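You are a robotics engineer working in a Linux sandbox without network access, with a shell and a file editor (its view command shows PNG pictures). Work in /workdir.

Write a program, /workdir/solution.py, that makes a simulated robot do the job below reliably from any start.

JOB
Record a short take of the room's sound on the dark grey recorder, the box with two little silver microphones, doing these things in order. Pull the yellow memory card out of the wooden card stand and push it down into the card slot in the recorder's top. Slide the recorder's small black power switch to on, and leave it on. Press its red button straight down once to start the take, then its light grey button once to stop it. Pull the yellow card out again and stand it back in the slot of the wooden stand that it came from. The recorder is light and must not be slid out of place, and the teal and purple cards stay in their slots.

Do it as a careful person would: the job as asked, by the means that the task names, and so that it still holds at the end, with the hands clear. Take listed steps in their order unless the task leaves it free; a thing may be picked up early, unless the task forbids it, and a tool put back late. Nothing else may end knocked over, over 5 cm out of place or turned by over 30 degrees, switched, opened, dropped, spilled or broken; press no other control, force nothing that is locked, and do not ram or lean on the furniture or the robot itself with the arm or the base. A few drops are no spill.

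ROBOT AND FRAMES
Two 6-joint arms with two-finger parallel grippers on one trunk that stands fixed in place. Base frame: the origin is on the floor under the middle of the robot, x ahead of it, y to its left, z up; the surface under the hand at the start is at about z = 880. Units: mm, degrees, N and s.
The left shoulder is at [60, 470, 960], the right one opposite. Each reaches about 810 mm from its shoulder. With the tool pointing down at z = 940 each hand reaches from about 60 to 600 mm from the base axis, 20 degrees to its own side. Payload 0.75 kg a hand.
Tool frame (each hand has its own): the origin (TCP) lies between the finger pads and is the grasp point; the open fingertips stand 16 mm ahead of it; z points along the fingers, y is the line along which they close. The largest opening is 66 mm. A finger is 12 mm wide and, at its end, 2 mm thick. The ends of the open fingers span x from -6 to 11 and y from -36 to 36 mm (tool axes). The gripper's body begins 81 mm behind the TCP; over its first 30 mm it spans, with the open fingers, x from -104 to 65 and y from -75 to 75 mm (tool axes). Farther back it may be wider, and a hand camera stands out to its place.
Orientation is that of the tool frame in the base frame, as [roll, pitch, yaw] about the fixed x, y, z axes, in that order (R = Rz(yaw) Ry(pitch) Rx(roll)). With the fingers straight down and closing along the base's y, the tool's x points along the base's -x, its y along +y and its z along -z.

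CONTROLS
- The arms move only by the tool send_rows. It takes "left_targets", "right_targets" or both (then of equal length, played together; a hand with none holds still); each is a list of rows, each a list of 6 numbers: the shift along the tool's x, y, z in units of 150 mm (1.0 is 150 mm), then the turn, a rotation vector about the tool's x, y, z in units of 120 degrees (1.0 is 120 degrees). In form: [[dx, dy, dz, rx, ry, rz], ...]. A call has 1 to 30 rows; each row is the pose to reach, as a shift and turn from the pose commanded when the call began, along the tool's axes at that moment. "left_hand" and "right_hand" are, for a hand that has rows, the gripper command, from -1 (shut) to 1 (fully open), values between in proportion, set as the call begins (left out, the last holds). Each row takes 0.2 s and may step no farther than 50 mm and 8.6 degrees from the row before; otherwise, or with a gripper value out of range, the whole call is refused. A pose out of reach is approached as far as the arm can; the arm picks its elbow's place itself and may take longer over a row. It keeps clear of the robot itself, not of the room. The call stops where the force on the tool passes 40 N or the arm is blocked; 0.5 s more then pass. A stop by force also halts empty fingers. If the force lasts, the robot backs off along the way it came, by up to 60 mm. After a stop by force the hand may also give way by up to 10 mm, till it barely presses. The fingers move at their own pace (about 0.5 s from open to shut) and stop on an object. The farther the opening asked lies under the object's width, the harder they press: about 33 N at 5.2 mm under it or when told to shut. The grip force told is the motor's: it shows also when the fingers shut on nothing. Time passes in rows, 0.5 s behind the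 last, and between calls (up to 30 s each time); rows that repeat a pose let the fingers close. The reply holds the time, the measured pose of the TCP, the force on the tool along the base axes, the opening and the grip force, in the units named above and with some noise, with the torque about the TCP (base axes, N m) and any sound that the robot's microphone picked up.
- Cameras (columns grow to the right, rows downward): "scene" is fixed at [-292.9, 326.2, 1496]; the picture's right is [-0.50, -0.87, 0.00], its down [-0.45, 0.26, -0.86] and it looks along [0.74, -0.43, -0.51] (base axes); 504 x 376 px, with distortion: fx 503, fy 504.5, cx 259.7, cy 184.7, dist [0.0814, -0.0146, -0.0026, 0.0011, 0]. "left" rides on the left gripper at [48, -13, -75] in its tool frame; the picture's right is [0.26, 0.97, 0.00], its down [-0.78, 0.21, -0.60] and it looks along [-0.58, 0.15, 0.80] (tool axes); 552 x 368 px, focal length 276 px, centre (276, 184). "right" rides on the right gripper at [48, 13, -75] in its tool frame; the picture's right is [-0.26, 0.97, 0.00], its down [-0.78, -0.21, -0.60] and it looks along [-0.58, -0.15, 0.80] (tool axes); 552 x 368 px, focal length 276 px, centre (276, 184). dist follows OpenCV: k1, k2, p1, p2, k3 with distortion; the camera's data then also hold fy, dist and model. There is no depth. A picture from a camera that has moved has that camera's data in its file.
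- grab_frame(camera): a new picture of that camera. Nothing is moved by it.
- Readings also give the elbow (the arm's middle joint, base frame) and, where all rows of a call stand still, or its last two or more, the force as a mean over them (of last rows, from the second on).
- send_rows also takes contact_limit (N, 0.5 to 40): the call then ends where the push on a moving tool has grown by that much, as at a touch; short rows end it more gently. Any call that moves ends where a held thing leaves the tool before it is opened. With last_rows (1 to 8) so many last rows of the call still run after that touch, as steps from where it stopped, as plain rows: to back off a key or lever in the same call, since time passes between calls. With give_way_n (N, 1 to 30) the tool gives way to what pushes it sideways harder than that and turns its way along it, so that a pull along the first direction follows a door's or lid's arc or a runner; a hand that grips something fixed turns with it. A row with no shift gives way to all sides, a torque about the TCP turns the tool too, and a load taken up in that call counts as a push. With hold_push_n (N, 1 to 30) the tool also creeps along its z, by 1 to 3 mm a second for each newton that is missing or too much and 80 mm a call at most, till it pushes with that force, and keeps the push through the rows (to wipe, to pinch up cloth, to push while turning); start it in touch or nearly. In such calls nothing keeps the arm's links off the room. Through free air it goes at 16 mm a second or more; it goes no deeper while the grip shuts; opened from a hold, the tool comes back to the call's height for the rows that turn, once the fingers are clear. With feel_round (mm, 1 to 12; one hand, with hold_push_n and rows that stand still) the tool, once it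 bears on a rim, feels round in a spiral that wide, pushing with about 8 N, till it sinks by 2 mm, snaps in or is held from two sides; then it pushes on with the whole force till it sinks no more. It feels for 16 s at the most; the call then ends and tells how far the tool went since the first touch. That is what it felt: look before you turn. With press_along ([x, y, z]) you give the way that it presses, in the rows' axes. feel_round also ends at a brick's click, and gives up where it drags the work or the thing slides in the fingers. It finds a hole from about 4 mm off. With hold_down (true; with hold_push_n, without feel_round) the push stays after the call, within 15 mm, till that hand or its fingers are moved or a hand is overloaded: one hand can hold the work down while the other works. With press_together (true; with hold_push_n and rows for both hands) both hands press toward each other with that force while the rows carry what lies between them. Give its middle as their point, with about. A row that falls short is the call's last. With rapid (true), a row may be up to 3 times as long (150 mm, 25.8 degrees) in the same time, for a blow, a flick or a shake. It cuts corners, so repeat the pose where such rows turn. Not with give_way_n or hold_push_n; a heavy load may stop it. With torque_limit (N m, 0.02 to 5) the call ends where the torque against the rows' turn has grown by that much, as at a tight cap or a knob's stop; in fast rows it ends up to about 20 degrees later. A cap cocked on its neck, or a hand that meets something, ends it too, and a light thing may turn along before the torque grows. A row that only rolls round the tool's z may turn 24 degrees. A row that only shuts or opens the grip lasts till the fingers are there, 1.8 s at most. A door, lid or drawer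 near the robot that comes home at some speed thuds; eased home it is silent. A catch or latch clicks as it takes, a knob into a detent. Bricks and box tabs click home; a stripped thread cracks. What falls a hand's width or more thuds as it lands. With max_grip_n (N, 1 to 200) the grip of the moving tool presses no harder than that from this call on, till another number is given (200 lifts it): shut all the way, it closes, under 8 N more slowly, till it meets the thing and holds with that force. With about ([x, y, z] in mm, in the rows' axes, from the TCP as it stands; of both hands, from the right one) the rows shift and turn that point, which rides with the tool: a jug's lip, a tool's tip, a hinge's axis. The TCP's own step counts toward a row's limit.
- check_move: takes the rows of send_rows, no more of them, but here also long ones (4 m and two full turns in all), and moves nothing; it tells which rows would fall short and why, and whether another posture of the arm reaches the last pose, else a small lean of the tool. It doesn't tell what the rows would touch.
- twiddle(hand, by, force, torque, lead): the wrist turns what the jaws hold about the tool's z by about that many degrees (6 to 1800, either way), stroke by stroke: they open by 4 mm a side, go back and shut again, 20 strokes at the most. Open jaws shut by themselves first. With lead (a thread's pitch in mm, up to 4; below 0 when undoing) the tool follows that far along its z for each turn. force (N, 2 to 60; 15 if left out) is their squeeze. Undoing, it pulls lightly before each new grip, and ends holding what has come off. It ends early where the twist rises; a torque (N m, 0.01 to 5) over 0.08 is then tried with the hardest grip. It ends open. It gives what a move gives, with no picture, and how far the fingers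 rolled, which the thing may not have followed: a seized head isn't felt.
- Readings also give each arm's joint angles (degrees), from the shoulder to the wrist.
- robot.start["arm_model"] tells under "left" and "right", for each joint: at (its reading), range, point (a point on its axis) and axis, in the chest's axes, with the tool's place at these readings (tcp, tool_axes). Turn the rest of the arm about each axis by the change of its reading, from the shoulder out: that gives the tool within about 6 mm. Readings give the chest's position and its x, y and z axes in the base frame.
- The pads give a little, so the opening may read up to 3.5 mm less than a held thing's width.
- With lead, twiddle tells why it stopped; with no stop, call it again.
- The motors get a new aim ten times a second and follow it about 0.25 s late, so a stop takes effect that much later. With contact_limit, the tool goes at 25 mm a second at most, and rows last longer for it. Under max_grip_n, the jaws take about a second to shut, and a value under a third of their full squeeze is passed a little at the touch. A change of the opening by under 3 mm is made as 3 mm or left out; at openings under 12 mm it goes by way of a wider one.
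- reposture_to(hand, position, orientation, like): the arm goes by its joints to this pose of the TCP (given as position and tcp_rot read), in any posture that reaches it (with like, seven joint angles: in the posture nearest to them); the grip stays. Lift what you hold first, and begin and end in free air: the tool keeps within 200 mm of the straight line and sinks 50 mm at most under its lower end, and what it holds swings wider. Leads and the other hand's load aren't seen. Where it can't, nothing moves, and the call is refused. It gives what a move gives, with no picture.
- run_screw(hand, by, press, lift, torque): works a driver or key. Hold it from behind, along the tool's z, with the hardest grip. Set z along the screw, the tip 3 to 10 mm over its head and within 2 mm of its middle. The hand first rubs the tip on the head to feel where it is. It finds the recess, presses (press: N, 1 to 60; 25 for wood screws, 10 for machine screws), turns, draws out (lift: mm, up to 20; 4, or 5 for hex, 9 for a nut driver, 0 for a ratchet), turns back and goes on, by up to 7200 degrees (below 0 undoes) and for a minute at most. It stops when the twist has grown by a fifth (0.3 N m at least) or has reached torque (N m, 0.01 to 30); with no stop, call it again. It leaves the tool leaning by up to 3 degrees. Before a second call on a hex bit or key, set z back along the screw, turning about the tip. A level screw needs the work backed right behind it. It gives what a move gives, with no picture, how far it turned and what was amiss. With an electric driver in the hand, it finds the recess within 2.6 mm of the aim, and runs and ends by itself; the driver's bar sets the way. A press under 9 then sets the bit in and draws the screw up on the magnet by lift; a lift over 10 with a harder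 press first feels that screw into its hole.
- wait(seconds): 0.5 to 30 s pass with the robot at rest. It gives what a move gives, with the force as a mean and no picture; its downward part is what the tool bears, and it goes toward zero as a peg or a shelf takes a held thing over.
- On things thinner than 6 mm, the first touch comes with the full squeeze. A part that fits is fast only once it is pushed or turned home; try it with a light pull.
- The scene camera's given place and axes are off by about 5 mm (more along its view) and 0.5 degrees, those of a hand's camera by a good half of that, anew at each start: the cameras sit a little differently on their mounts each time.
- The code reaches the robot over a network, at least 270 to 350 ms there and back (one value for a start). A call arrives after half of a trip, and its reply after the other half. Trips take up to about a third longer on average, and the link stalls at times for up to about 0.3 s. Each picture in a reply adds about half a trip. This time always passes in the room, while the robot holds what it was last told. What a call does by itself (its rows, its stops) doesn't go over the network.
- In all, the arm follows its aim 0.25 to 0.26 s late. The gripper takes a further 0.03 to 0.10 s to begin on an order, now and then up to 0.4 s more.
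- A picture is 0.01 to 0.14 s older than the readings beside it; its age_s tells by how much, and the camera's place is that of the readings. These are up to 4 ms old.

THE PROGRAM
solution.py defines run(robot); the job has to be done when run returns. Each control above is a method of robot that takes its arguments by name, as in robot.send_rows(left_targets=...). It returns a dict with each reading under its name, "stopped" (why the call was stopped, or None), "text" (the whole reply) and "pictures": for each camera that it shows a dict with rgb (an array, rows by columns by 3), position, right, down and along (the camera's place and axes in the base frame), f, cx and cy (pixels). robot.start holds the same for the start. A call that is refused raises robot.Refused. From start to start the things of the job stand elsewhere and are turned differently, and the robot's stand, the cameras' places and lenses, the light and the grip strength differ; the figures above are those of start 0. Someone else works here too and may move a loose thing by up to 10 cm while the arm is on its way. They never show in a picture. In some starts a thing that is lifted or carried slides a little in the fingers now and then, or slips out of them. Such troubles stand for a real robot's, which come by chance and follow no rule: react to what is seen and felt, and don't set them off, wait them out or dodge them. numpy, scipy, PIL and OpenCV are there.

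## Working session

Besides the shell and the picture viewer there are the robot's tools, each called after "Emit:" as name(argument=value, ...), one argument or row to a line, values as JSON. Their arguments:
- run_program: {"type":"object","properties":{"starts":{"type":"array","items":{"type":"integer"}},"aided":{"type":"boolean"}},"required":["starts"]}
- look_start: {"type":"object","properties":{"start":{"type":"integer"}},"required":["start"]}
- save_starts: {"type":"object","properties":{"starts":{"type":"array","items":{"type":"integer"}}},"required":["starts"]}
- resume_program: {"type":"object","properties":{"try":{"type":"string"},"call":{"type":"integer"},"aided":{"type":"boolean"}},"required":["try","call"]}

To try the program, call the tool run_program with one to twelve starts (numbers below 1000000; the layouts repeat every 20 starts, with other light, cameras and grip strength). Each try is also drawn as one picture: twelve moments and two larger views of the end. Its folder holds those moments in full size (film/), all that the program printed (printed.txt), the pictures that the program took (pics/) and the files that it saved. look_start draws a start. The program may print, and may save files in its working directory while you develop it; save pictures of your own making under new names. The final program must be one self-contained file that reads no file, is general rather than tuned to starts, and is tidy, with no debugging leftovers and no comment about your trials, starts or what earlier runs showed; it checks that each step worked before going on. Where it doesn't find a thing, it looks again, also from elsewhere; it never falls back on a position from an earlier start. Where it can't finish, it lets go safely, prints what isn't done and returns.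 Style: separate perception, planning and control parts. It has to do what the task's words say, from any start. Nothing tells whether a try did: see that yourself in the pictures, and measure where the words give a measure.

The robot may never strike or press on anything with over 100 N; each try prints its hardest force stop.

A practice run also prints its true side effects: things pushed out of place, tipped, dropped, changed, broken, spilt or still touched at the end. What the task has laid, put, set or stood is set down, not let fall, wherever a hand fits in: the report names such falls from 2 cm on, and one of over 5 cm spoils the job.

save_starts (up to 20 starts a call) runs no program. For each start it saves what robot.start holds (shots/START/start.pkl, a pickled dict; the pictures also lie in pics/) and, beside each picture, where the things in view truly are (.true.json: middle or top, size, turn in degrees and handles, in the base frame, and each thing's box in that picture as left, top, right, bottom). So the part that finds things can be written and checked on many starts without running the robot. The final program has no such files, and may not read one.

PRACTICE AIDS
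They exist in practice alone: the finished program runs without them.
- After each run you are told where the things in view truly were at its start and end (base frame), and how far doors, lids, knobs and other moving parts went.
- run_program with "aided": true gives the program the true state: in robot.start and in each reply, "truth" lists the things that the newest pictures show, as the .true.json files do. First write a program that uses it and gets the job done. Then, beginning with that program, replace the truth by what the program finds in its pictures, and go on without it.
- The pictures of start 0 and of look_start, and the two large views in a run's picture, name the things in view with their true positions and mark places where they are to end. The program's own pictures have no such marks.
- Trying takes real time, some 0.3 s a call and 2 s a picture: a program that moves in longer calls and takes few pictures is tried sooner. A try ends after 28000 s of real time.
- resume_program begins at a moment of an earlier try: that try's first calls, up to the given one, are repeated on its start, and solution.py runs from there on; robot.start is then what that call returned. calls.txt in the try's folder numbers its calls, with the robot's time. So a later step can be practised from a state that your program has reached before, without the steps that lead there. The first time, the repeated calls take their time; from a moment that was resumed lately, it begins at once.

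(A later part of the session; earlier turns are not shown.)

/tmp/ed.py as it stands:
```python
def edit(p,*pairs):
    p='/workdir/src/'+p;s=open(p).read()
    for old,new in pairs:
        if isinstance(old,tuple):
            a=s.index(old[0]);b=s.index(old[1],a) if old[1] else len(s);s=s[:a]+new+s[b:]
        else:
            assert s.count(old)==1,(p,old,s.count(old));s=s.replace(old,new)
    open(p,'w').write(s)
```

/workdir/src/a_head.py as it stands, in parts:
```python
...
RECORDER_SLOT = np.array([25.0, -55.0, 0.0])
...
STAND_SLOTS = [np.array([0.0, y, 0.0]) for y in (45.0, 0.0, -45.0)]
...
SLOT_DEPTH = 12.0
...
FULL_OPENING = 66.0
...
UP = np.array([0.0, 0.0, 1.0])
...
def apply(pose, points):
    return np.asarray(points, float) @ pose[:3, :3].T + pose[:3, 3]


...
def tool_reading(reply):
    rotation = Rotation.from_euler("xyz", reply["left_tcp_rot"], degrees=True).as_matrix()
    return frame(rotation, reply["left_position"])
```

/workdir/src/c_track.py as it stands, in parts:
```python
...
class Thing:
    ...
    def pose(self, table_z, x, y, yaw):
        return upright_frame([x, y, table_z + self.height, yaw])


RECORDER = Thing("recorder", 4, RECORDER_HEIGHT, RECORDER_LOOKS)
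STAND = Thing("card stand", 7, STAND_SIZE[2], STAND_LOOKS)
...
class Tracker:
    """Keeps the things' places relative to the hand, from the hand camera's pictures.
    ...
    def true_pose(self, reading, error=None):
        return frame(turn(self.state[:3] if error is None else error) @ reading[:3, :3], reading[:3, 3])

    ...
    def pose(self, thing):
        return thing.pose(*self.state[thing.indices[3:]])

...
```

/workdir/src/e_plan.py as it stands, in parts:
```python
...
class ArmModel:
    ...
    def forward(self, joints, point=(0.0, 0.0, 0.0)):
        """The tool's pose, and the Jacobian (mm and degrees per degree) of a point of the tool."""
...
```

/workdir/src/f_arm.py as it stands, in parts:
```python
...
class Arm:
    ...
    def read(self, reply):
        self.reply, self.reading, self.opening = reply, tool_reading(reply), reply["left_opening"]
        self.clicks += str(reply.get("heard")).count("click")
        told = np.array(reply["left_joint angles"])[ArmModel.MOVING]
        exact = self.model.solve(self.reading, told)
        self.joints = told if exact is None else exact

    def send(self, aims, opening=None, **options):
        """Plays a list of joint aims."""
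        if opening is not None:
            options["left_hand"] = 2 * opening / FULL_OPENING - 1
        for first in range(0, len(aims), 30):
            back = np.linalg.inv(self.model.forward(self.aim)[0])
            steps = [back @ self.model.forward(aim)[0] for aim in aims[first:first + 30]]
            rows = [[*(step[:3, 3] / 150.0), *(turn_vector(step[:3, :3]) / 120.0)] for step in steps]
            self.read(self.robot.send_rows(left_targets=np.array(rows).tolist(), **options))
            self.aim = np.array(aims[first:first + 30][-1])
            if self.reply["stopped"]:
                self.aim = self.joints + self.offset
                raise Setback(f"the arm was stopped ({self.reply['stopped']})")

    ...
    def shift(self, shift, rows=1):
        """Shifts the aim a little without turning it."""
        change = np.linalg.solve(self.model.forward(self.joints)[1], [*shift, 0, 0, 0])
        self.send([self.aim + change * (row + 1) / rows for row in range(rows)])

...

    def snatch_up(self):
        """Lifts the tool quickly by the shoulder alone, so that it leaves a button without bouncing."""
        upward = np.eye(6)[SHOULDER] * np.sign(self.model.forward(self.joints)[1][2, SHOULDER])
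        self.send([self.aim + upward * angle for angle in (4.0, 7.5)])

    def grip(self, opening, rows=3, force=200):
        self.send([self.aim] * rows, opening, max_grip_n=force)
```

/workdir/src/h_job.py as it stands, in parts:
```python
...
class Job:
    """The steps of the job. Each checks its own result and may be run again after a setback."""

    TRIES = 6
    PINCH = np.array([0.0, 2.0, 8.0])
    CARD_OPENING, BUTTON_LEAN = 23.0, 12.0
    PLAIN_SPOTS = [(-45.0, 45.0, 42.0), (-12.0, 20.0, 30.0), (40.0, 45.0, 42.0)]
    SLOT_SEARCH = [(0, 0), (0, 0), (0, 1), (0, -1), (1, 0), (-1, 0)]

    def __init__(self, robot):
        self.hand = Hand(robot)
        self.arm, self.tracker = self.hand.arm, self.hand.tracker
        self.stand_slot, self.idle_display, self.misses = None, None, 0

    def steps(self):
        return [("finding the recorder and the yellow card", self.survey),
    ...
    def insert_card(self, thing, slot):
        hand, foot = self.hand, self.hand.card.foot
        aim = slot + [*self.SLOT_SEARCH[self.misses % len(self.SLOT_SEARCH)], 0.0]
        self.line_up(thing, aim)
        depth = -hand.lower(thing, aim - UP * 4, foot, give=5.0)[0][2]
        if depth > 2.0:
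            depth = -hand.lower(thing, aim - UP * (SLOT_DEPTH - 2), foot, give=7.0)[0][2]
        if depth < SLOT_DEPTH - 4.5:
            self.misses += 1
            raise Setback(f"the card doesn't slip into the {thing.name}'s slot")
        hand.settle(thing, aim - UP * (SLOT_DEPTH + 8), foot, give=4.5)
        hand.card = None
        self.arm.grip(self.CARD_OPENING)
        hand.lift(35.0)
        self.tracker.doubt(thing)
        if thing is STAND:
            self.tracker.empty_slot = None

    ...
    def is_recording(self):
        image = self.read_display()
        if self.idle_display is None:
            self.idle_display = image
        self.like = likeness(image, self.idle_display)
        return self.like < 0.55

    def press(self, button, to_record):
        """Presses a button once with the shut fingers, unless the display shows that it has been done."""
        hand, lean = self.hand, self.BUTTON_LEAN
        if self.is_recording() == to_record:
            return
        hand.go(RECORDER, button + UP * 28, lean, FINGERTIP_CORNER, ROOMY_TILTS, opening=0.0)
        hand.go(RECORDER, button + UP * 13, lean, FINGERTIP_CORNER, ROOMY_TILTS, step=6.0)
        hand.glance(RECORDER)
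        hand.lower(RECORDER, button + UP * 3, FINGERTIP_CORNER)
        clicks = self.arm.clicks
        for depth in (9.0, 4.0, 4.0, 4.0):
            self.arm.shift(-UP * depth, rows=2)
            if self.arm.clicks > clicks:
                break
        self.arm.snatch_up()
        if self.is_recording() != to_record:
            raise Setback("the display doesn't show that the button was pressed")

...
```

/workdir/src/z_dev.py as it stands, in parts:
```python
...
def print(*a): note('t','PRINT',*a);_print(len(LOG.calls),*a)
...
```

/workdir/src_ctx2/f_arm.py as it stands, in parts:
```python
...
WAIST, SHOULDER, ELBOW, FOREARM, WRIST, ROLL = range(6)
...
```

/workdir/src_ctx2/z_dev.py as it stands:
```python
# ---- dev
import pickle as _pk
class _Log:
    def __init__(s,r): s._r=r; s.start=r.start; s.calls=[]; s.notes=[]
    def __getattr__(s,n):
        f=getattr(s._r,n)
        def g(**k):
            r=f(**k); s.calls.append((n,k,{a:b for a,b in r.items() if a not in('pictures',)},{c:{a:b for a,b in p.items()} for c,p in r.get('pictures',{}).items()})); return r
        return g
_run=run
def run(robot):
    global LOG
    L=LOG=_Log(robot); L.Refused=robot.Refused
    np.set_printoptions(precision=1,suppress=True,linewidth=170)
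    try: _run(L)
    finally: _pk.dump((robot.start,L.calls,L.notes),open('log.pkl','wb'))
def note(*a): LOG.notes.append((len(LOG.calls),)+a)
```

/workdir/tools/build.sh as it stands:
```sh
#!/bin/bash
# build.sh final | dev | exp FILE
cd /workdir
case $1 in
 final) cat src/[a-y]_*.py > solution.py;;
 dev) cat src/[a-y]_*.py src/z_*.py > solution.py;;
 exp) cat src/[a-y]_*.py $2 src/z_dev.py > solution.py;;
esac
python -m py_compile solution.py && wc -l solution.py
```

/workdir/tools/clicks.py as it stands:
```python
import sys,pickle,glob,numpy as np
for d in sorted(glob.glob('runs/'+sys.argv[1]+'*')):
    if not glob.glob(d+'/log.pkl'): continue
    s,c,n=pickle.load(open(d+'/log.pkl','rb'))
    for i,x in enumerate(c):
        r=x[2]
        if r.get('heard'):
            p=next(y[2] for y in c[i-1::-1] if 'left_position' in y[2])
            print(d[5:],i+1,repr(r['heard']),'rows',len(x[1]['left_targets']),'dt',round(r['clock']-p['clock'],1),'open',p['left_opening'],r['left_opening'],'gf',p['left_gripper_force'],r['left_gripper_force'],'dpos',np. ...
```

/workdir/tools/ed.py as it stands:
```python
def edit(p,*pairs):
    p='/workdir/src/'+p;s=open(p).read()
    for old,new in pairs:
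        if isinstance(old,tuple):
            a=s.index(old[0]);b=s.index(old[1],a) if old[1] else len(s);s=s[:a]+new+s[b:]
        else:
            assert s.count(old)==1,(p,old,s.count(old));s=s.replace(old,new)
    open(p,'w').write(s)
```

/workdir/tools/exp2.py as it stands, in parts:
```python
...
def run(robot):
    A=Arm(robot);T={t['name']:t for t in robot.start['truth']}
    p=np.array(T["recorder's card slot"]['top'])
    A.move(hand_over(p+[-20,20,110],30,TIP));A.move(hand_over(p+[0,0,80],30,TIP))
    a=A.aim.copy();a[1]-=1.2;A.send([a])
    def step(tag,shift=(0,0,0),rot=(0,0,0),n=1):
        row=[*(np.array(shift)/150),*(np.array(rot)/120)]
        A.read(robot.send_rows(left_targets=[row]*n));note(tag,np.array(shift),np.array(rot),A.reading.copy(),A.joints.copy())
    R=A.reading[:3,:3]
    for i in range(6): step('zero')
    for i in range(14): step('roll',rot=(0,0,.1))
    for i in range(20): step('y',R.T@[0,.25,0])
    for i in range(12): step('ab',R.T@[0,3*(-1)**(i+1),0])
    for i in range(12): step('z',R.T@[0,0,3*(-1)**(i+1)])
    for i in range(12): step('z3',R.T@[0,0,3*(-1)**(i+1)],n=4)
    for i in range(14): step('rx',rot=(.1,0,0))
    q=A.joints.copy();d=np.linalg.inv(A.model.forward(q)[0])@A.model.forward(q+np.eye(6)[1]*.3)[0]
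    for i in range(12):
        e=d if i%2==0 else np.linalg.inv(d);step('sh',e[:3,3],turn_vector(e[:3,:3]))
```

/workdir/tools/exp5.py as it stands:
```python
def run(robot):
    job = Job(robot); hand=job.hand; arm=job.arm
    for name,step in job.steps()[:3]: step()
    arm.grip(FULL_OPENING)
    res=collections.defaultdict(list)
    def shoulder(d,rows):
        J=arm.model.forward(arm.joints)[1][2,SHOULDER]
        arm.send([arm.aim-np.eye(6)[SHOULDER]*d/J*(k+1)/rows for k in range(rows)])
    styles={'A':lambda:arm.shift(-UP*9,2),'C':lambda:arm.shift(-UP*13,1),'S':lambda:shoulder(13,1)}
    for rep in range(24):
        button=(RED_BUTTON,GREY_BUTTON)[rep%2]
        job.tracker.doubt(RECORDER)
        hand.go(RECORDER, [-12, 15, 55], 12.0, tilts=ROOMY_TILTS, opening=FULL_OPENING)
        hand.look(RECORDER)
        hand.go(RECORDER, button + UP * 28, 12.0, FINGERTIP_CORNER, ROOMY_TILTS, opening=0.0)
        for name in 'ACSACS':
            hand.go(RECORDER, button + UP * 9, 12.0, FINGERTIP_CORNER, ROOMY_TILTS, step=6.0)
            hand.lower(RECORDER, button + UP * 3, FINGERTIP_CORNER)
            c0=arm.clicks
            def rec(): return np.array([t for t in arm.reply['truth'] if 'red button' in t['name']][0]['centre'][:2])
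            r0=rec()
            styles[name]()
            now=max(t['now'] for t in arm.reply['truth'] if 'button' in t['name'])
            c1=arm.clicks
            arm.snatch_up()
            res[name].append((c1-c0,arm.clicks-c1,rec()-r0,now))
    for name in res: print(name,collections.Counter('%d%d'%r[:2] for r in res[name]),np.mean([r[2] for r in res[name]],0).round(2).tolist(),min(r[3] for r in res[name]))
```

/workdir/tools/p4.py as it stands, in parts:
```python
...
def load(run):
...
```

Emit:
run_program(
  starts=[8,4],
  aided=true,
)

```text
start 8: the program ran to its end; ended at 1793 s after 1556 calls; force stops 0; side effects: recorder was pushed out of place; picture: runs/022_start8/film.png
truly, at the start (base frame, mm): memory card middle [436.0, 45.0, 902.0], turned -90.0 degrees; recorder's card slot top [481.0, 125.0, 906.0], turned -90.0 degrees; recorder power switch middle [422.0, 120.0, 923.0], slid to 0.0 (shut 0.0, open 12.0); recorder's red button middle [428.0, 235.0, 920.0], slid to -0.0 (shut 0.0, open 2.0); recorder's grey button middle [428.0, 190.0, 920.0], slid to -0.0 (shut 0.0, open 2.0); card stand's left slot top [436.0, 45.0, 886.0], turned -90.0 degrees; lid middle [430.0, -744.0, 1058.0], turned -68.0 degrees; effects pan knob middle [410.0, -535.0, 951.0], turned to 135.0 degrees (shut 0.0, open 270.0); phones knob middle [466.0, -596.0, 960.0], turned to 60.0 degrees (shut 0.0, open 270.0); effects send knob middle [440.0, -534.0, 957.0], turned to 135.0 degrees (shut 0.0, open 270.0); effects bass knob middle [471.0, -532.0, 961.0], turned to 135.0 degrees (shut 0.0, open 270.0); aux pan knob middle [408.0, -504.0, 951.0], turned to 135.0 degrees (shut 0.0, open 270.0); aux send knob middle [439.0, -503.0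, 957.0], turned to 135.0 degrees (shut 0.0, open 270.0); guitar lead middle [570.0, -459.0, 1152.0]; aux bass knob middle [469.0, -501.0, 961.0], turned to 135.0 degrees (shut 0.0, open 270.0); phantom power switch middle [504.0, -566.0, 964.0], slid to -0.0 (shut 0.0, open 12.0)
truly, at the end (base frame, mm): memory card middle [563.0, 55.0, 922.0], turned -95.0 degrees; recorder's card slot top [562.0, 56.0, 906.0], turned -95.0 degrees; recorder power switch middle [514.0, 56.0, 923.0], slid to 11.7 (shut 0.0, open 12.0); recorder's red button middle [519.0, 171.0, 920.0], slid to -0.0 (shut 0.0, open 2.0); recorder's grey button middle [515.0, 126.0, 920.0], slid to -0.0 (shut 0.0, open 2.0); card stand's left slot top [444.0, 23.0, 886.0], turned -97.0 degrees; desk recorder middle [566.0, 111.0, 899.0], turned -95.0 degrees; memory card middle [438.0, -21.0, 902.0], turned -97.0 degrees; lid middle [430.0, -744.0, 1058.0], turned -68.0 degrees; card stand middle [438.0, -22.0, 889.0], turned -97.0 degrees; effects pan knob middle [410.0, -535.0, 951.0], turned to 135.0 degrees (shut 0.0, open 270.0); phones knob middle [466.0, -596.0, 960.0], turned to 60.0 degrees (shut 0.0, open 270.0); effects send knob middle [440.0, -534.0, 957.0], turned to 135.0 degrees (shut 0.0, open 270.0); effects bass knob middle [471.0, -532.0, 961.0], turned to 135.0 degrees (shut 0.0, open 270.0); aux pan knob middle [408.0, -504.0, 951.0], turned to 135.0 degrees (shut 0.0, open 270.0); aux send knob middle [439.0, -503.0, 957.0], turned to 135.0 degrees (shut 0.0, open 270.0)
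truly, parts that move: recorder power switch slides from 0 (shut) to 12 (open) mm: 0 at the start, 0 to 11.7 on the way, 11.7 at the end; recorder's red button slides from 0 (shut) to 2 (open) mm: -0 at the start, -0 to 2 on the way, -0 at the end; recorder's grey button slides from 0 (shut) to 2 (open) mm: -0 at the start, -0 to 2 on the way, -0 at the end; effects pan knob turns from 0 (shut) to 270 (open) degrees: 135 at the start, 135 to 135 on the way, 135 at the end; phones knob turns from 0 (shut) to 270 (open) degrees: 60 at the start, 60 to 60 on the way, 60 at the end; effects send knob turns from 0 (shut) to 270 (open) degrees: 135 at the start, 135 to 135 on the way, 135 at the end; effects bass knob turns from 0 (shut) to 270 (open) degrees: 135 at the start, 135 to 135 on the way, 135 at the end; aux pan knob turns from 0 (shut) to 270 (open) degrees: 135 at the start, 135 to 135 on the way, 135 at the end
1556 A Counter({'10': 48}) [0.4, -0.27] 1.7
1556 C Counter({'10': 47, '20': 1}) [1.38, -0.92] 2.0
1556 S Counter({'10': 48}) [0.12, -0.15] 2.0

start 4: the program ran to its end; ended at 2113 s after 1650 calls; force stops 0; side effects: recorder was pushed out of place; picture: runs/022_start4/film.png
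truly, at the start (base frame, mm): memory card middle [476.0, 45.0, 902.0], turned -90.0 degrees; recorder's card slot top [521.0, 125.0, 906.0], turned -90.0 degrees; recorder power switch middle [462.0, 120.0, 923.0], slid to 0.0 (shut 0.0, open 12.0); recorder's red button middle [468.0, 235.0, 920.0], slid to -0.0 (shut 0.0, open 2.0); recorder's grey button middle [468.0, 190.0, 920.0], slid to -0.0 (shut 0.0, open 2.0); card stand's left slot top [476.0, 45.0, 886.0], turned -90.0 degrees; effects channel fader middle [367.0, -539.0, 939.0], slid to -0.0 (shut 0.0, open 56.0); aux channel fader middle [365.0, -508.0, 939.0], slid to -0.0 (shut 0.0, open 56.0); main fader middle [369.0, -600.0, 939.0], slid to -0.0 (shut 0.0, open 56.0); computer channel fader middle [364.0, -477.0, 939.0], slid to -0.0 (shut 0.0, open 56.0); keys channel fader middle [363.0, -446.0, 939.0], slid to -0.0 (shut 0.0, open 56.0); guitar channel fader middle [361.0, -415.0, 939.0], slid to -0.0 (shut 0.0, open 56.0); effects pan knob middle [460.0, -535.0, 951.0], turned to 135.0 degrees (shut 0.0, open 270.0); aux pan knob middle [458.0, -504.0, 951.0], turned to 135.0 degrees (shut 0.0, open 270.0); computer pan knob middle [457.0, -473.0, 951.0], turned to 135.0 degrees (shut 0.0, open 270.0); microphone channel fader middle [360.0, -384.0, 939.0], slid to -0.0 (shut 0.0, open 56.0)
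truly, at the end (base frame, mm): memory card middle [589.0, 64.0, 922.0], turned -95.0 degrees; recorder's red button middle [545.0, 179.0, 920.0], slid to -0.0 (shut 0.0, open 2.0); recorder's grey button middle [542.0, 134.0, 920.0], slid to -0.0 (shut 0.0, open 2.0); card stand's left slot top [483.0, 22.0, 886.0], turned -97.0 degrees; desk recorder middle [593.0, 120.0, 899.0], turned -95.0 degrees; memory card middle [478.0, -22.0, 902.0], turned -97.0 degrees; card stand middle [478.0, -23.0, 889.0], turned -97.0 degrees; memory card middle [472.0, -68.0, 902.0], turned -97.0 degrees; effects channel fader middle [367.0, -539.0, 939.0], slid to -0.0 (shut 0.0, open 56.0); aux channel fader middle [365.0, -508.0, 939.0], slid to -0.0 (shut 0.0, open 56.0); main fader middle [369.0, -600.0, 939.0], slid to -0.0 (shut 0.0, open 56.0); computer channel fader middle [364.0, -477.0, 939.0], slid to -0.0 (shut 0.0, open 56.0); keys channel fader middle [363.0, -446.0, 939.0], slid to -0.0 (shut 0.0, open 56.0); guitar channel fader middle [361.0, -415.0, 939.0], slid to -0.0 (shut 0.0, open 56.0); effects pan knob middle [460.0, -535.0, 951.0], turned to 135.0 degrees (shut 0.0, open 270.0); aux pan knob middle [458.0, -504.0, 951.0], turned to 135.0 degrees (shut 0.0, open 270.0)
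truly, parts that move: recorder power switch slides from 0 (shut) to 12 (open) mm: 0 at the start, 0 to 12 on the way, 12 at the end; recorder's red button slides from 0 (shut) to 2 (open) mm: -0 at the start, -0 to 2 on the way, -0 at the end; recorder's grey button slides from 0 (shut) to 2 (open) mm: -0 at the start, -0 to 2 on the way, -0 at the end; effects channel fader slides from 0 (shut) to 56 (open) mm: -0 at the start, -0 to -0 on the way, -0 at the end; aux channel fader slides from 0 (shut) to 56 (open) mm: -0 at the start, -0 to -0 on the way, -0 at the end; main fader slides from 0 (shut) to 56 (open) mm: -0 at the start, -0 to -0 on the way, -0 at the end; computer channel fader slides from 0 (shut) to 56 (open) mm: -0 at the start, -0 to -0 on the way, -0 at the end; keys channel fader slides from 0 (shut) to 56 (open) mm: -0 at the start, -0 to -0 on the way, -0 at the end
78 Trying again: the card doesn't slip into the recorder's slot.
1650 A Counter({'10': 39, '00': 6, '20': 2, '01': 1}) [0.29, -0.25] -0.0
1650 C Counter({'10': 43, '20': 5}) [1.15, -0.88] 2.0
1650 S Counter({'10': 47, '20': 1}) [0.17, -0.04] 2.0
```

```bash
cd /workdir; python3 - <<'E'
s=open('tools/exp5.py').read()
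s=s.replace("styles={'A':lambda:arm.shift(-UP*9,2),'C':lambda:arm.shift(-UP*13,1),'S':lambda:shoulder(13,1)}","styles={'A':lambda:shoulder(12,2),'C':lambda:shoulder(12,5),'S':lambda:shoulder(12,1)}").replace("range(24)","range(20)")
open('tools/exp5.py','w').write(s)
E
tools/build.sh exp tools/exp5.py; python3 tools/clicks.py 022 | grep "click, click"
```

```text
1269 solution.py
022_start4 506 'click, click' rows 2 dt 1.3 open 0.0 0.0 gf 18.9 19.2 dpos [ 2.  -1.  -4.8] cmd 9.0 [-0.0, 2.0]
022_start4 708 'click, click' rows 2 dt 1.4 open 0.0 0.0 gf 21.1 21.7 dpos [ 0.2 -0.2 -5.3] cmd 9.0 [2.0, -0.0]
022_start4 778 'click, click' rows 1 dt 1.1 open 0.0 0.0 gf 21.3 21.3 dpos [ 5.  -2.6 -4.9] cmd 13.0 [-0.0, 2.0]
022_start4 893 'click, click' rows 1 dt 1.1 open 0.0 0.0 gf 21.4 21.0 dpos [ 1.6 -0.9 -5.1] cmd 13.0 [-0.0, 2.0]
022_start4 1117 'click, click' rows 1 dt 1.2 open 0.0 0.0 gf 21.0 21.8 dpos [ 2.7 -1.5 -5.5] cmd 13.0 [-0.0, 2.0]
022_start4 1333 'click, click' rows 1 dt 1.2 open 0.0 0.0 gf 19.4 19.6 dpos [ 2.2 -1.  -4. ] cmd 13.1 [2.0, -0.0]
022_start4 1390 'click, click' rows 1 dt 1.0 open 0.0 0.0 gf 20.9 21.3 dpos [ 2.  -1.3 -3.3] cmd 13.0 [-0.0, 2.0]
022_start4 1418 'click, click' rows 1 dt 1.1 open 0.0 0.0 gf 21.2 20.8 dpos [ 2.1 -1.1 -4.8] cmd 13.0 [2.0, -0.0]
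022_start8 1205 'click, click' rows 1 dt 1.0 open 0.0 0.0 gf 23.7 23.5 dpos [ 2.6 -1.4 -2.8] cmd 12.9 [2.0, -0.0]
```

Emit:
run_program(
  starts=[4,17],
  aided=true,
)

```text
start 4: the program ran to its end; ended at 1670 s after 1286 calls; force stops 0; side effects: none; picture: runs/023_start4/film.png
truly, at the start (base frame, mm): memory card middle [476.0, 45.0, 902.0], turned -90.0 degrees; recorder's card slot top [521.0, 125.0, 906.0], turned -90.0 degrees; recorder power switch middle [462.0, 120.0, 923.0], slid to 0.0 (shut 0.0, open 12.0); recorder's red button middle [468.0, 235.0, 920.0], slid to -0.0 (shut 0.0, open 2.0); recorder's grey button middle [468.0, 190.0, 920.0], slid to -0.0 (shut 0.0, open 2.0); card stand's left slot top [476.0, 45.0, 886.0], turned -90.0 degrees; effects channel fader middle [367.0, -539.0, 939.0], slid to -0.0 (shut 0.0, open 56.0); aux channel fader middle [365.0, -508.0, 939.0], slid to -0.0 (shut 0.0, open 56.0); main fader middle [369.0, -600.0, 939.0], slid to -0.0 (shut 0.0, open 56.0); computer channel fader middle [364.0, -477.0, 939.0], slid to -0.0 (shut 0.0, open 56.0); keys channel fader middle [363.0, -446.0, 939.0], slid to -0.0 (shut 0.0, open 56.0); guitar channel fader middle [361.0, -415.0, 939.0], slid to -0.0 (shut 0.0, open 56.0); effects pan knob middle [460.0, -535.0, 951.0], turned to 135.0 degrees (shut 0.0, open 270.0); aux pan knob middle [458.0, -504.0, 951.0], turned to 135.0 degrees (shut 0.0, open 270.0); computer pan knob middle [457.0, -473.0, 951.0], turned to 135.0 degrees (shut 0.0, open 270.0); microphone channel fader middle [360.0, -384.0, 939.0], slid to -0.0 (shut 0.0, open 56.0)
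truly, at the end (base frame, mm): memory card middle [528.0, 117.0, 922.0], turned -91.0 degrees; recorder's card slot top [529.0, 118.0, 906.0], turned -90.0 degrees; recorder's red button middle [477.0, 228.0, 920.0], slid to -0.0 (shut 0.0, open 2.0); recorder's grey button middle [477.0, 183.0, 920.0], slid to -0.0 (shut 0.0, open 2.0); card stand's left slot top [473.0, 45.0, 886.0], turned -89.0 degrees; desk recorder middle [529.0, 173.0, 899.0], turned -90.0 degrees; memory card middle [474.0, 0.0, 902.0], turned -89.0 degrees; card stand middle [474.0, 0.0, 889.0], turned -89.0 degrees; effects channel fader middle [367.0, -539.0, 939.0], slid to -0.0 (shut 0.0, open 56.0); aux channel fader middle [365.0, -508.0, 939.0], slid to -0.0 (shut 0.0, open 56.0); main fader middle [369.0, -600.0, 939.0], slid to -0.0 (shut 0.0, open 56.0); memory card middle [475.0, -45.0, 902.0], turned -89.0 degrees; computer channel fader middle [364.0, -477.0, 939.0], slid to -0.0 (shut 0.0, open 56.0); keys channel fader middle [363.0, -446.0, 939.0], slid to -0.0 (shut 0.0, open 56.0); guitar channel fader middle [361.0, -415.0, 939.0], slid to -0.0 (shut 0.0, open 56.0); effects pan knob middle [460.0, -535.0, 951.0], turned to 135.0 degrees (shut 0.0, open 270.0)
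truly, parts that move: recorder power switch slides from 0 (shut) to 12 (open) mm: 0 at the start, 0 to 11.9 on the way, 11.9 at the end; recorder's red button slides from 0 (shut) to 2 (open) mm: -0 at the start, -0 to 2 on the way, -0 at the end; recorder's grey button slides from 0 (shut) to 2 (open) mm: -0 at the start, -0 to 2 on the way, -0 at the end; effects channel fader slides from 0 (shut) to 56 (open) mm: -0 at the start, -0 to -0 on the way, -0 at the end; aux channel fader slides from 0 (shut) to 56 (open) mm: -0 at the start, -0 to -0 on the way, -0 at the end; main fader slides from 0 (shut) to 56 (open) mm: -0 at the start, -0 to -0 on the way, -0 at the end; computer channel fader slides from 0 (shut) to 56 (open) mm: -0 at the start, -0 to -0 on the way, -0 at the end; keys channel fader slides from 0 (shut) to 56 (open) mm: -0 at the start, -0 to -0 on the way, -0 at the end
1286 A Counter({'10': 40}) [0.05, -0.02] 2.0
1286 C Counter({'10': 40}) [0.08, -0.08] 2.0
1286 S Counter({'10': 38, '20': 2}) [0.1, -0.08] 2.0

start 17: the program ran to its end; ended at 1719 s after 1442 calls; force stops 0; side effects: none; picture: runs/023_start17/film.png
truly, at the start (base frame, mm): memory card middle [526.0, 45.0, 902.0], turned -90.0 degrees; recorder's card slot top [571.0, 125.0, 906.0], turned -90.0 degrees; recorder power switch middle [512.0, 120.0, 923.0], slid to 0.0 (shut 0.0, open 12.0); recorder's red button middle [518.0, 235.0, 920.0], slid to -0.0 (shut 0.0, open 2.0); recorder's grey button middle [518.0, 190.0, 920.0], slid to -0.0 (shut 0.0, open 2.0); card stand's left slot top [526.0, 45.0, 886.0], turned -90.0 degrees; lid middle [430.0, -744.0, 1058.0], turned -68.0 degrees; effects pan knob middle [410.0, -535.0, 951.0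], turned to 135.0 degrees (shut 0.0, open 270.0); phones knob middle [466.0, -596.0, 960.0], turned to 60.0 degrees (shut 0.0, open 270.0); effects send knob middle [440.0, -534.0, 957.0], turned to 135.0 degrees (shut 0.0, open 270.0); effects bass knob middle [471.0, -532.0, 961.0], turned to 135.0 degrees (shut 0.0, open 270.0); aux pan knob middle [408.0, -504.0, 951.0], turned to 135.0 degrees (shut 0.0, open 270.0); aux send knob middle [439.0, -503.0, 957.0], turned to 135.0 degrees (shut 0.0, open 270.0); guitar lead middle [570.0, -459.0, 1152.0]; phantom power switch middle [504.0, -566.0, 964.0], slid to -0.0 (shut 0.0, open 12.0); mixer power switch middle [506.0, -598.0, 964.0], slid to -0.0 (shut 0.0, open 12.0)
truly, at the end (base frame, mm): memory card middle [578.0, 122.0, 922.0], turned -90.0 degrees; recorder's card slot top [576.0, 121.0, 906.0], turned -90.0 degrees; recorder's red button middle [523.0, 231.0, 920.0], slid to -0.0 (shut 0.0, open 2.0); recorder's grey button middle [523.0, 186.0, 920.0], slid to -0.0 (shut 0.0, open 2.0); card stand's left slot top [525.0, 45.0, 886.0], turned -90.0 degrees; desk recorder middle [575.0, 176.0, 899.0], turned -90.0 degrees; lid middle [430.0, -744.0, 1058.0], turned -68.0 degrees; memory card middle [525.0, 0.0, 902.0], turned -90.0 degrees; card stand middle [525.0, 0.0, 889.0], turned -90.0 degrees; effects pan knob middle [410.0, -535.0, 951.0], turned to 135.0 degrees (shut 0.0, open 270.0); phones knob middle [466.0, -596.0, 960.0], turned to 60.0 degrees (shut 0.0, open 270.0); effects send knob middle [440.0, -534.0, 957.0], turned to 135.0 degrees (shut 0.0, open 270.0); effects bass knob middle [471.0, -532.0, 961.0], turned to 135.0 degrees (shut 0.0, open 270.0); aux pan knob middle [408.0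, -504.0, 951.0], turned to 135.0 degrees (shut 0.0, open 270.0); aux send knob middle [439.0, -503.0, 957.0], turned to 135.0 degrees (shut 0.0, open 270.0); phantom power switch middle [504.0, -566.0, 964.0], slid to -0.0 (shut 0.0, open 12.0)
truly, parts that move: recorder power switch slides from 0 (shut) to 12 (open) mm: 0 at the start, 0 to 12 on the way, 11.8 at the end; recorder's red button slides from 0 (shut) to 2 (open) mm: -0 at the start, -0 to 2 on the way, -0 at the end; recorder's grey button slides from 0 (shut) to 2 (open) mm: -0 at the start, -0 to 2 on the way, -0 at the end; effects pan knob turns from 0 (shut) to 270 (open) degrees: 135 at the start, 135 to 135 on the way, 135 at the end; phones knob turns from 0 (shut) to 270 (open) degrees: 60 at the start, 60 to 60 on the way, 60 at the end; effects send knob turns from 0 (shut) to 270 (open) degrees: 135 at the start, 135 to 135 on the way, 135 at the end; effects bass knob turns from 0 (shut) to 270 (open) degrees: 135 at the start, 135 to 135 on the way, 135 at the end; aux pan knob turns from 0 (shut) to 270 (open) degrees: 135 at the start, 135 to 135 on the way, 135 at the end
1442 A Counter({'10': 34, '00': 5, '11': 1}) [0.05, -0.08] -0.0
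1442 C Counter({'10': 39, '20': 1}) [0.0, -0.02] 2.0
1442 S Counter({'10': 39, '20': 1}) [0.05, 0.0] 2.0
```

```bash
cd /workdir; python3 tools/clicks.py 023_start17 | awk '{print}' | grep -v "\[2.0, -0.0\]\|\[-0.0, 2.0\]"; python3 tools/clicks.py 023 | grep "click, click"
```

```text
023_start17 1120 'click' rows 2 dt 1.2 open 0.0 0.0 gf 19.5 19.7 dpos [-0.3  0.2 -3.7] cmd 12.0 [-0.0, 1.6]
023_start17 1121 'click' rows 2 dt 1.3 open 0.0 0.0 gf 19.7 19.6 dpos [-1.   0.5 41.8] cmd 70.5 [-0.0, -0.0]
023_start17 382 'click, click' rows 1 dt 1.0 open 0.0 0.0 gf 19.5 19.6 dpos [ 1.3 -0.8 -4.2] cmd 12.1 [-0.0, 2.0]
023_start17 607 'click, click' rows 5 dt 1.9 open 0.0 0.0 gf 19.2 19.6 dpos [-0.3  0.2 -4. ] cmd 12.0 [-0.0, 2.0]
023_start4 396 'click, click' rows 1 dt 1.1 open 0.0 0.0 gf 20.0 19.8 dpos [-0.2  0.1 -5. ] cmd 12.0 [2.0, -0.0]
023_start4 1171 'click, click' rows 1 dt 1.1 open 0.0 0.0 gf 20.2 20.3 dpos [ 0.1 -0.2 -3.1] cmd 12.0 [-0.0, 2.0]
```

```bash
cd /workdir; python3 - <<'E'
exec(open('tools/ed.py').read())
edit('f_arm.py',
 ('''    def send(self, aims, opening=None, **options):
        """Plays a list of joint aims."""
        if opening is not None:
            options["left_hand"] = 2 * opening / FULL_OPENING - 1
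''','''    def send(self, aims, opening=None, force=200):
        """Plays a list of joint aims; the fingers go to an opening, if one is given, with at most that force."""
        options = {} if opening is None else {"left_hand": 2 * opening / FULL_OPENING - 1, "max_grip_n": force}
'''),
 (('    def snatch_up(self):','    def grip('),'''    def nod(self, *angles):
        """Raises or lowers the tool by the shoulder alone, an angle a row: it goes straight and drags nothing along."""
        upward = np.eye(6)[SHOULDER] * np.sign(self.model.forward(self.joints)[1][2, SHOULDER])
        self.send([self.aim + upward * angle for angle in angles])

'''),
 ('opening, max_grip_n=force)','opening, force)'))
edit('h_job.py',
 (('        for depth in (9.0, 4.0, 4.0, 4.0):','        if self.is_recording() != to_record:'),'''        for angle in (1.7, 0.9, 0.6):
            self.arm.nod(*np.linspace(0.0, -angle, 4)[1:])
            if self.arm.clicks > clicks:
                break
        self.arm.nod(4.0, 7.5)
'''))
E
cat tools/mouth.py; for r in 021_start11 022_start4 023_start4 023_start17 021_start8; do python3 tools/mouth.py $r; done
```

```text
# mouth.py RUNGLOB : estimate vs truth of the card near a slot
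import sys,pickle,glob,numpy as np
for d in sorted(glob.glob('runs/'+sys.argv[1]+'*')):
    if not glob.glob(d+'/log.pkl'): continue
    s,c,n=pickle.load(open(d+'/log.pkl','rb'));held=False;out=[]
    for x in n:
        if x[1]=='look': held=x[9] is not None
        if x[1]=='t' and x[2]=='lower' and held and -8<x[3][2]<3.5:
            T={t['name']:t for t in c[x[0]-1][2].get('truth',[])[::-1]}
            if 'memory card' not in T: continue
            p=np.array(T['memory card']['centre']);k="card stand's left slot" if p[2]<925 and abs(p[1]-T.get("card stand's left slot",{'top':[0,1e3]})['top'][1])<20 else "recorder's card slot"
            if k not in T: continue
            q=p-T[k]['top']-[0,0,28]
            out.append('%s%d e%.1f,%.1f,%.1f t%d,%d,%d/%d%s'%('S' if 'stand' in k else 'R',x[0],*x[3],*q,T['memory card']['tilt'],'!' if x[4]>4.4 and x[3][2]>-3.5 else ''))
    print(d[5:],' | '.join(out))
021_start11 R82 e-0.7,-0.1,1.1 t-1,0,2/0 | R88 e0.6,-0.4,-0.2 t0,-1,0/0! | R119 e-0.4,0.1,0.8 t-1,0,1/1 | R126 e1.0,0.2,-2.5 t1,0,-2/1!
022_start4 R63 e-0.1,-0.3,2.6 t0,0,3/0! | R71 e0.1,0.2,-5.2 t0,0,-5/1 | R78 e0.5,-1.1,-7.4 t1,-1,-8/1 | R103 e-0.4,-0.9,1.9 t0,-1,2/1 | R131 e-0.8,0.1,-0.2 t-1,0,0/1 | R146 e-0.6,0.1,2.7 t0,0,3/1 | R154 e-0.2,0.5,-4.0 t0,0,-4/1
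023_start4 R61 e-0.0,0.0,2.5 t0,0,3/0 | R66 e-0.1,0.2,-3.7 t0,0,-3/0
023_start17 R64 e-0.0,0.6,-0.5 t0,1,-1/0 | R69 e-0.8,0.3,-6.9 t-1,0,-7/0
021_start8 R56 e-0.9,0.3,0.7 t-1,0,1/0 | R75 e0.2,-0.2,2.2 t0,0,2/1 | R79 e-0.4,0.2,-4.7 t0,0,-5/1
```

```bash
cd /workdir; cat > tools/entry.py <<'E'
# entry.py RUNGLOB... : estimated foot offset when crossing the slot's mouth
exec(open('tools/dv.py').read())
for g in sys.argv[1:]:
  for d in sorted(glob.glob('runs/'+g+'*')):
    if not glob.glob(d+'/log.pkl'): continue
    s,c,n=pickle.load(open(d+'/log.pkl','rb'));out=[]
    looks=[x for x in n if x[1]=='look'];L=[x for x in n if x[1]=='t' and x[2]=='lower']
    for a,b in zip(L,L[1:]):
        lk=[x for x in looks if x[0]<=b[0]][-1]
        if lk[9] is None or lk[0]>a[0] or not(-2<a[3][2]<3.5) or b[3][2]>2.5 or b[0]-a[0]>14: continue
        K=Tracker(s);K.state=lk[2];th=STAND if lk[6] else RECORDER;slot=STAND_SLOTS[0] if lk[6] else RECORDER_SLOT
        P=np.array([apply(np.linalg.inv(K.pose(th))@K.true_pose(tool_reading(c[i-1][2])),lk[9][:3,3])-slot for i in range(a[0],b[0]+1)])
        k=np.argmax(P[:,2]<0.6) if (P[:,2]<0.6).any() else len(P)-1
        out.append('%s %s %s>%s'%(th.name[0],'ok ' if P[-1,2]<-2 else 'MISS',P[max(k-1,0)].round(1).tolist(),P[k].round(1).tolist()))
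    print(d[5:],' | '.join(out))
E
python3 tools/entry.py 018 019 02
```

```text
018_start10 r ok  [0.5, 0.6, 1.2]>[0.4, 0.2, -0.1] | c ok  [0.1, 0.1, 0.8]>[0.5, -0.3, -0.2]
018_start11 r ok  [0.4, 0.2, 1.2]>[0.2, 0.2, -0.0]
018_start6 r ok  [-0.4, -0.2, 0.6]>[-0.2, -0.6, 0.1] | c ok  [-0.0, 0.3, 1.7]>[-0.1, 0.5, 0.2]
018_start7 r MISS [-0.2, -0.1, 0.4]>[-0.2, -0.1, 0.4] | r MISS [0.4, -0.0, 0.8]>[0.5, -0.1, -0.3] | r ok  [-0.7, 1.4, -0.0]>[-0.7, 1.4, -0.0] | c ok  [-0.1, -0.3, 0.7]>[0.2, -0.5, 0.5]
018_start8 r ok  [0.8, 0.1, 2.5]>[0.6, 0.6, 0.3] | c ok  [0.4, 0.5, 0.1]>[0.4, 0.5, 0.1]
018_start9 r ok  [0.0, 0.0, 2.6]>[0.5, -0.3, 0.4]
019_start11 r ok  [0.5, -0.1, 1.3]>[-0.7, 0.7, -3.1] | c ok  [0.3, -0.2, 1.3]>[-0.2, -0.2, -1.1]
019_start14 r ok  [0.3, -0.3, 1.8]>[-0.9, -0.3, -0.0] | c ok  [0.1, -0.1, 1.4]>[0.0, -0.4, 0.0]
019_start15 r MISS [0.2, 0.4, 1.1]>[0.7, 0.3, 1.1] | r MISS [0.9, -0.2, 1.7]>[1.0, -0.3, 1.5] | r ok  [0.2, 1.0, 0.7]>[0.2, 0.9, 0.2] | c ok  [-0.7, 0.5, -0.6]>[-0.7, 0.5, -0.6]
019_start19 r ok  [-0.0, -0.1, 1.3]>[0.0, -0.2, 0.1] | c ok  [-0.1, 0.2, 1.3]>[0.1, 0.2, 0.4]
019_start9 r ok  [-0.2, 0.2, 1.0]>[-0.3, 0.0, -0.6] | c ok  [0.2, -0.0, 1.7]>[0.1, 0.3, 0.5]
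020_start2 
020_start8 
021_start11 r MISS [-0.2, -0.4, 0.9]>[-0.3, -0.1, 0.5] | r ok  [0.1, -0.8, 0.9]>[-0.6, -0.8, 0.1]
021_start8 r ok  [0.1, 0.2, 0.9]>[1.0, -0.2, -0.4]
022_start4 r ok  [-0.3, -0.6, 1.4]>[-0.6, 0.4, -0.5] | r ok  [-0.5, -0.6, 0.7]>[0.1, -0.7, 0.2]
022_start8 r ok  [0.3, -0.1, 2.3]>[-0.0, 0.2, 0.4]
023_start17 r ok  [-0.0, 0.6, -0.5]>[-0.0, 0.6, -0.5]
023_start4 r ok  [-0.0, 0.0, 2.5]>[-0.4, 0.4, 0.2]
```

```bash
cd /workdir; python3 - <<'E'
exec(open('tools/ed.py').read())
edit('h_job.py',
 ('TRIES = 6','TRIES = 8'),
 ('SLOT_SEARCH = [(0, 0), (0, 0), (0, 1), (0, -1), (1, 0), (-1, 0)]','SLOT_SEARCH = [(-0.2, 0.0), (-0.4, 0.2), (-0.2, 1.0), (-1.0, 0.0), (-0.2, -1.0), (0.7, 0.0)]'),
 ('''give=7.0)[0][2]
        if depth < SLOT_DEPTH - 4.5:''','''give=9.0)[0][2]
        if depth < SLOT_DEPTH / 2:'''))
E
tools/build.sh dev
```

```text
1239 solution.py
```

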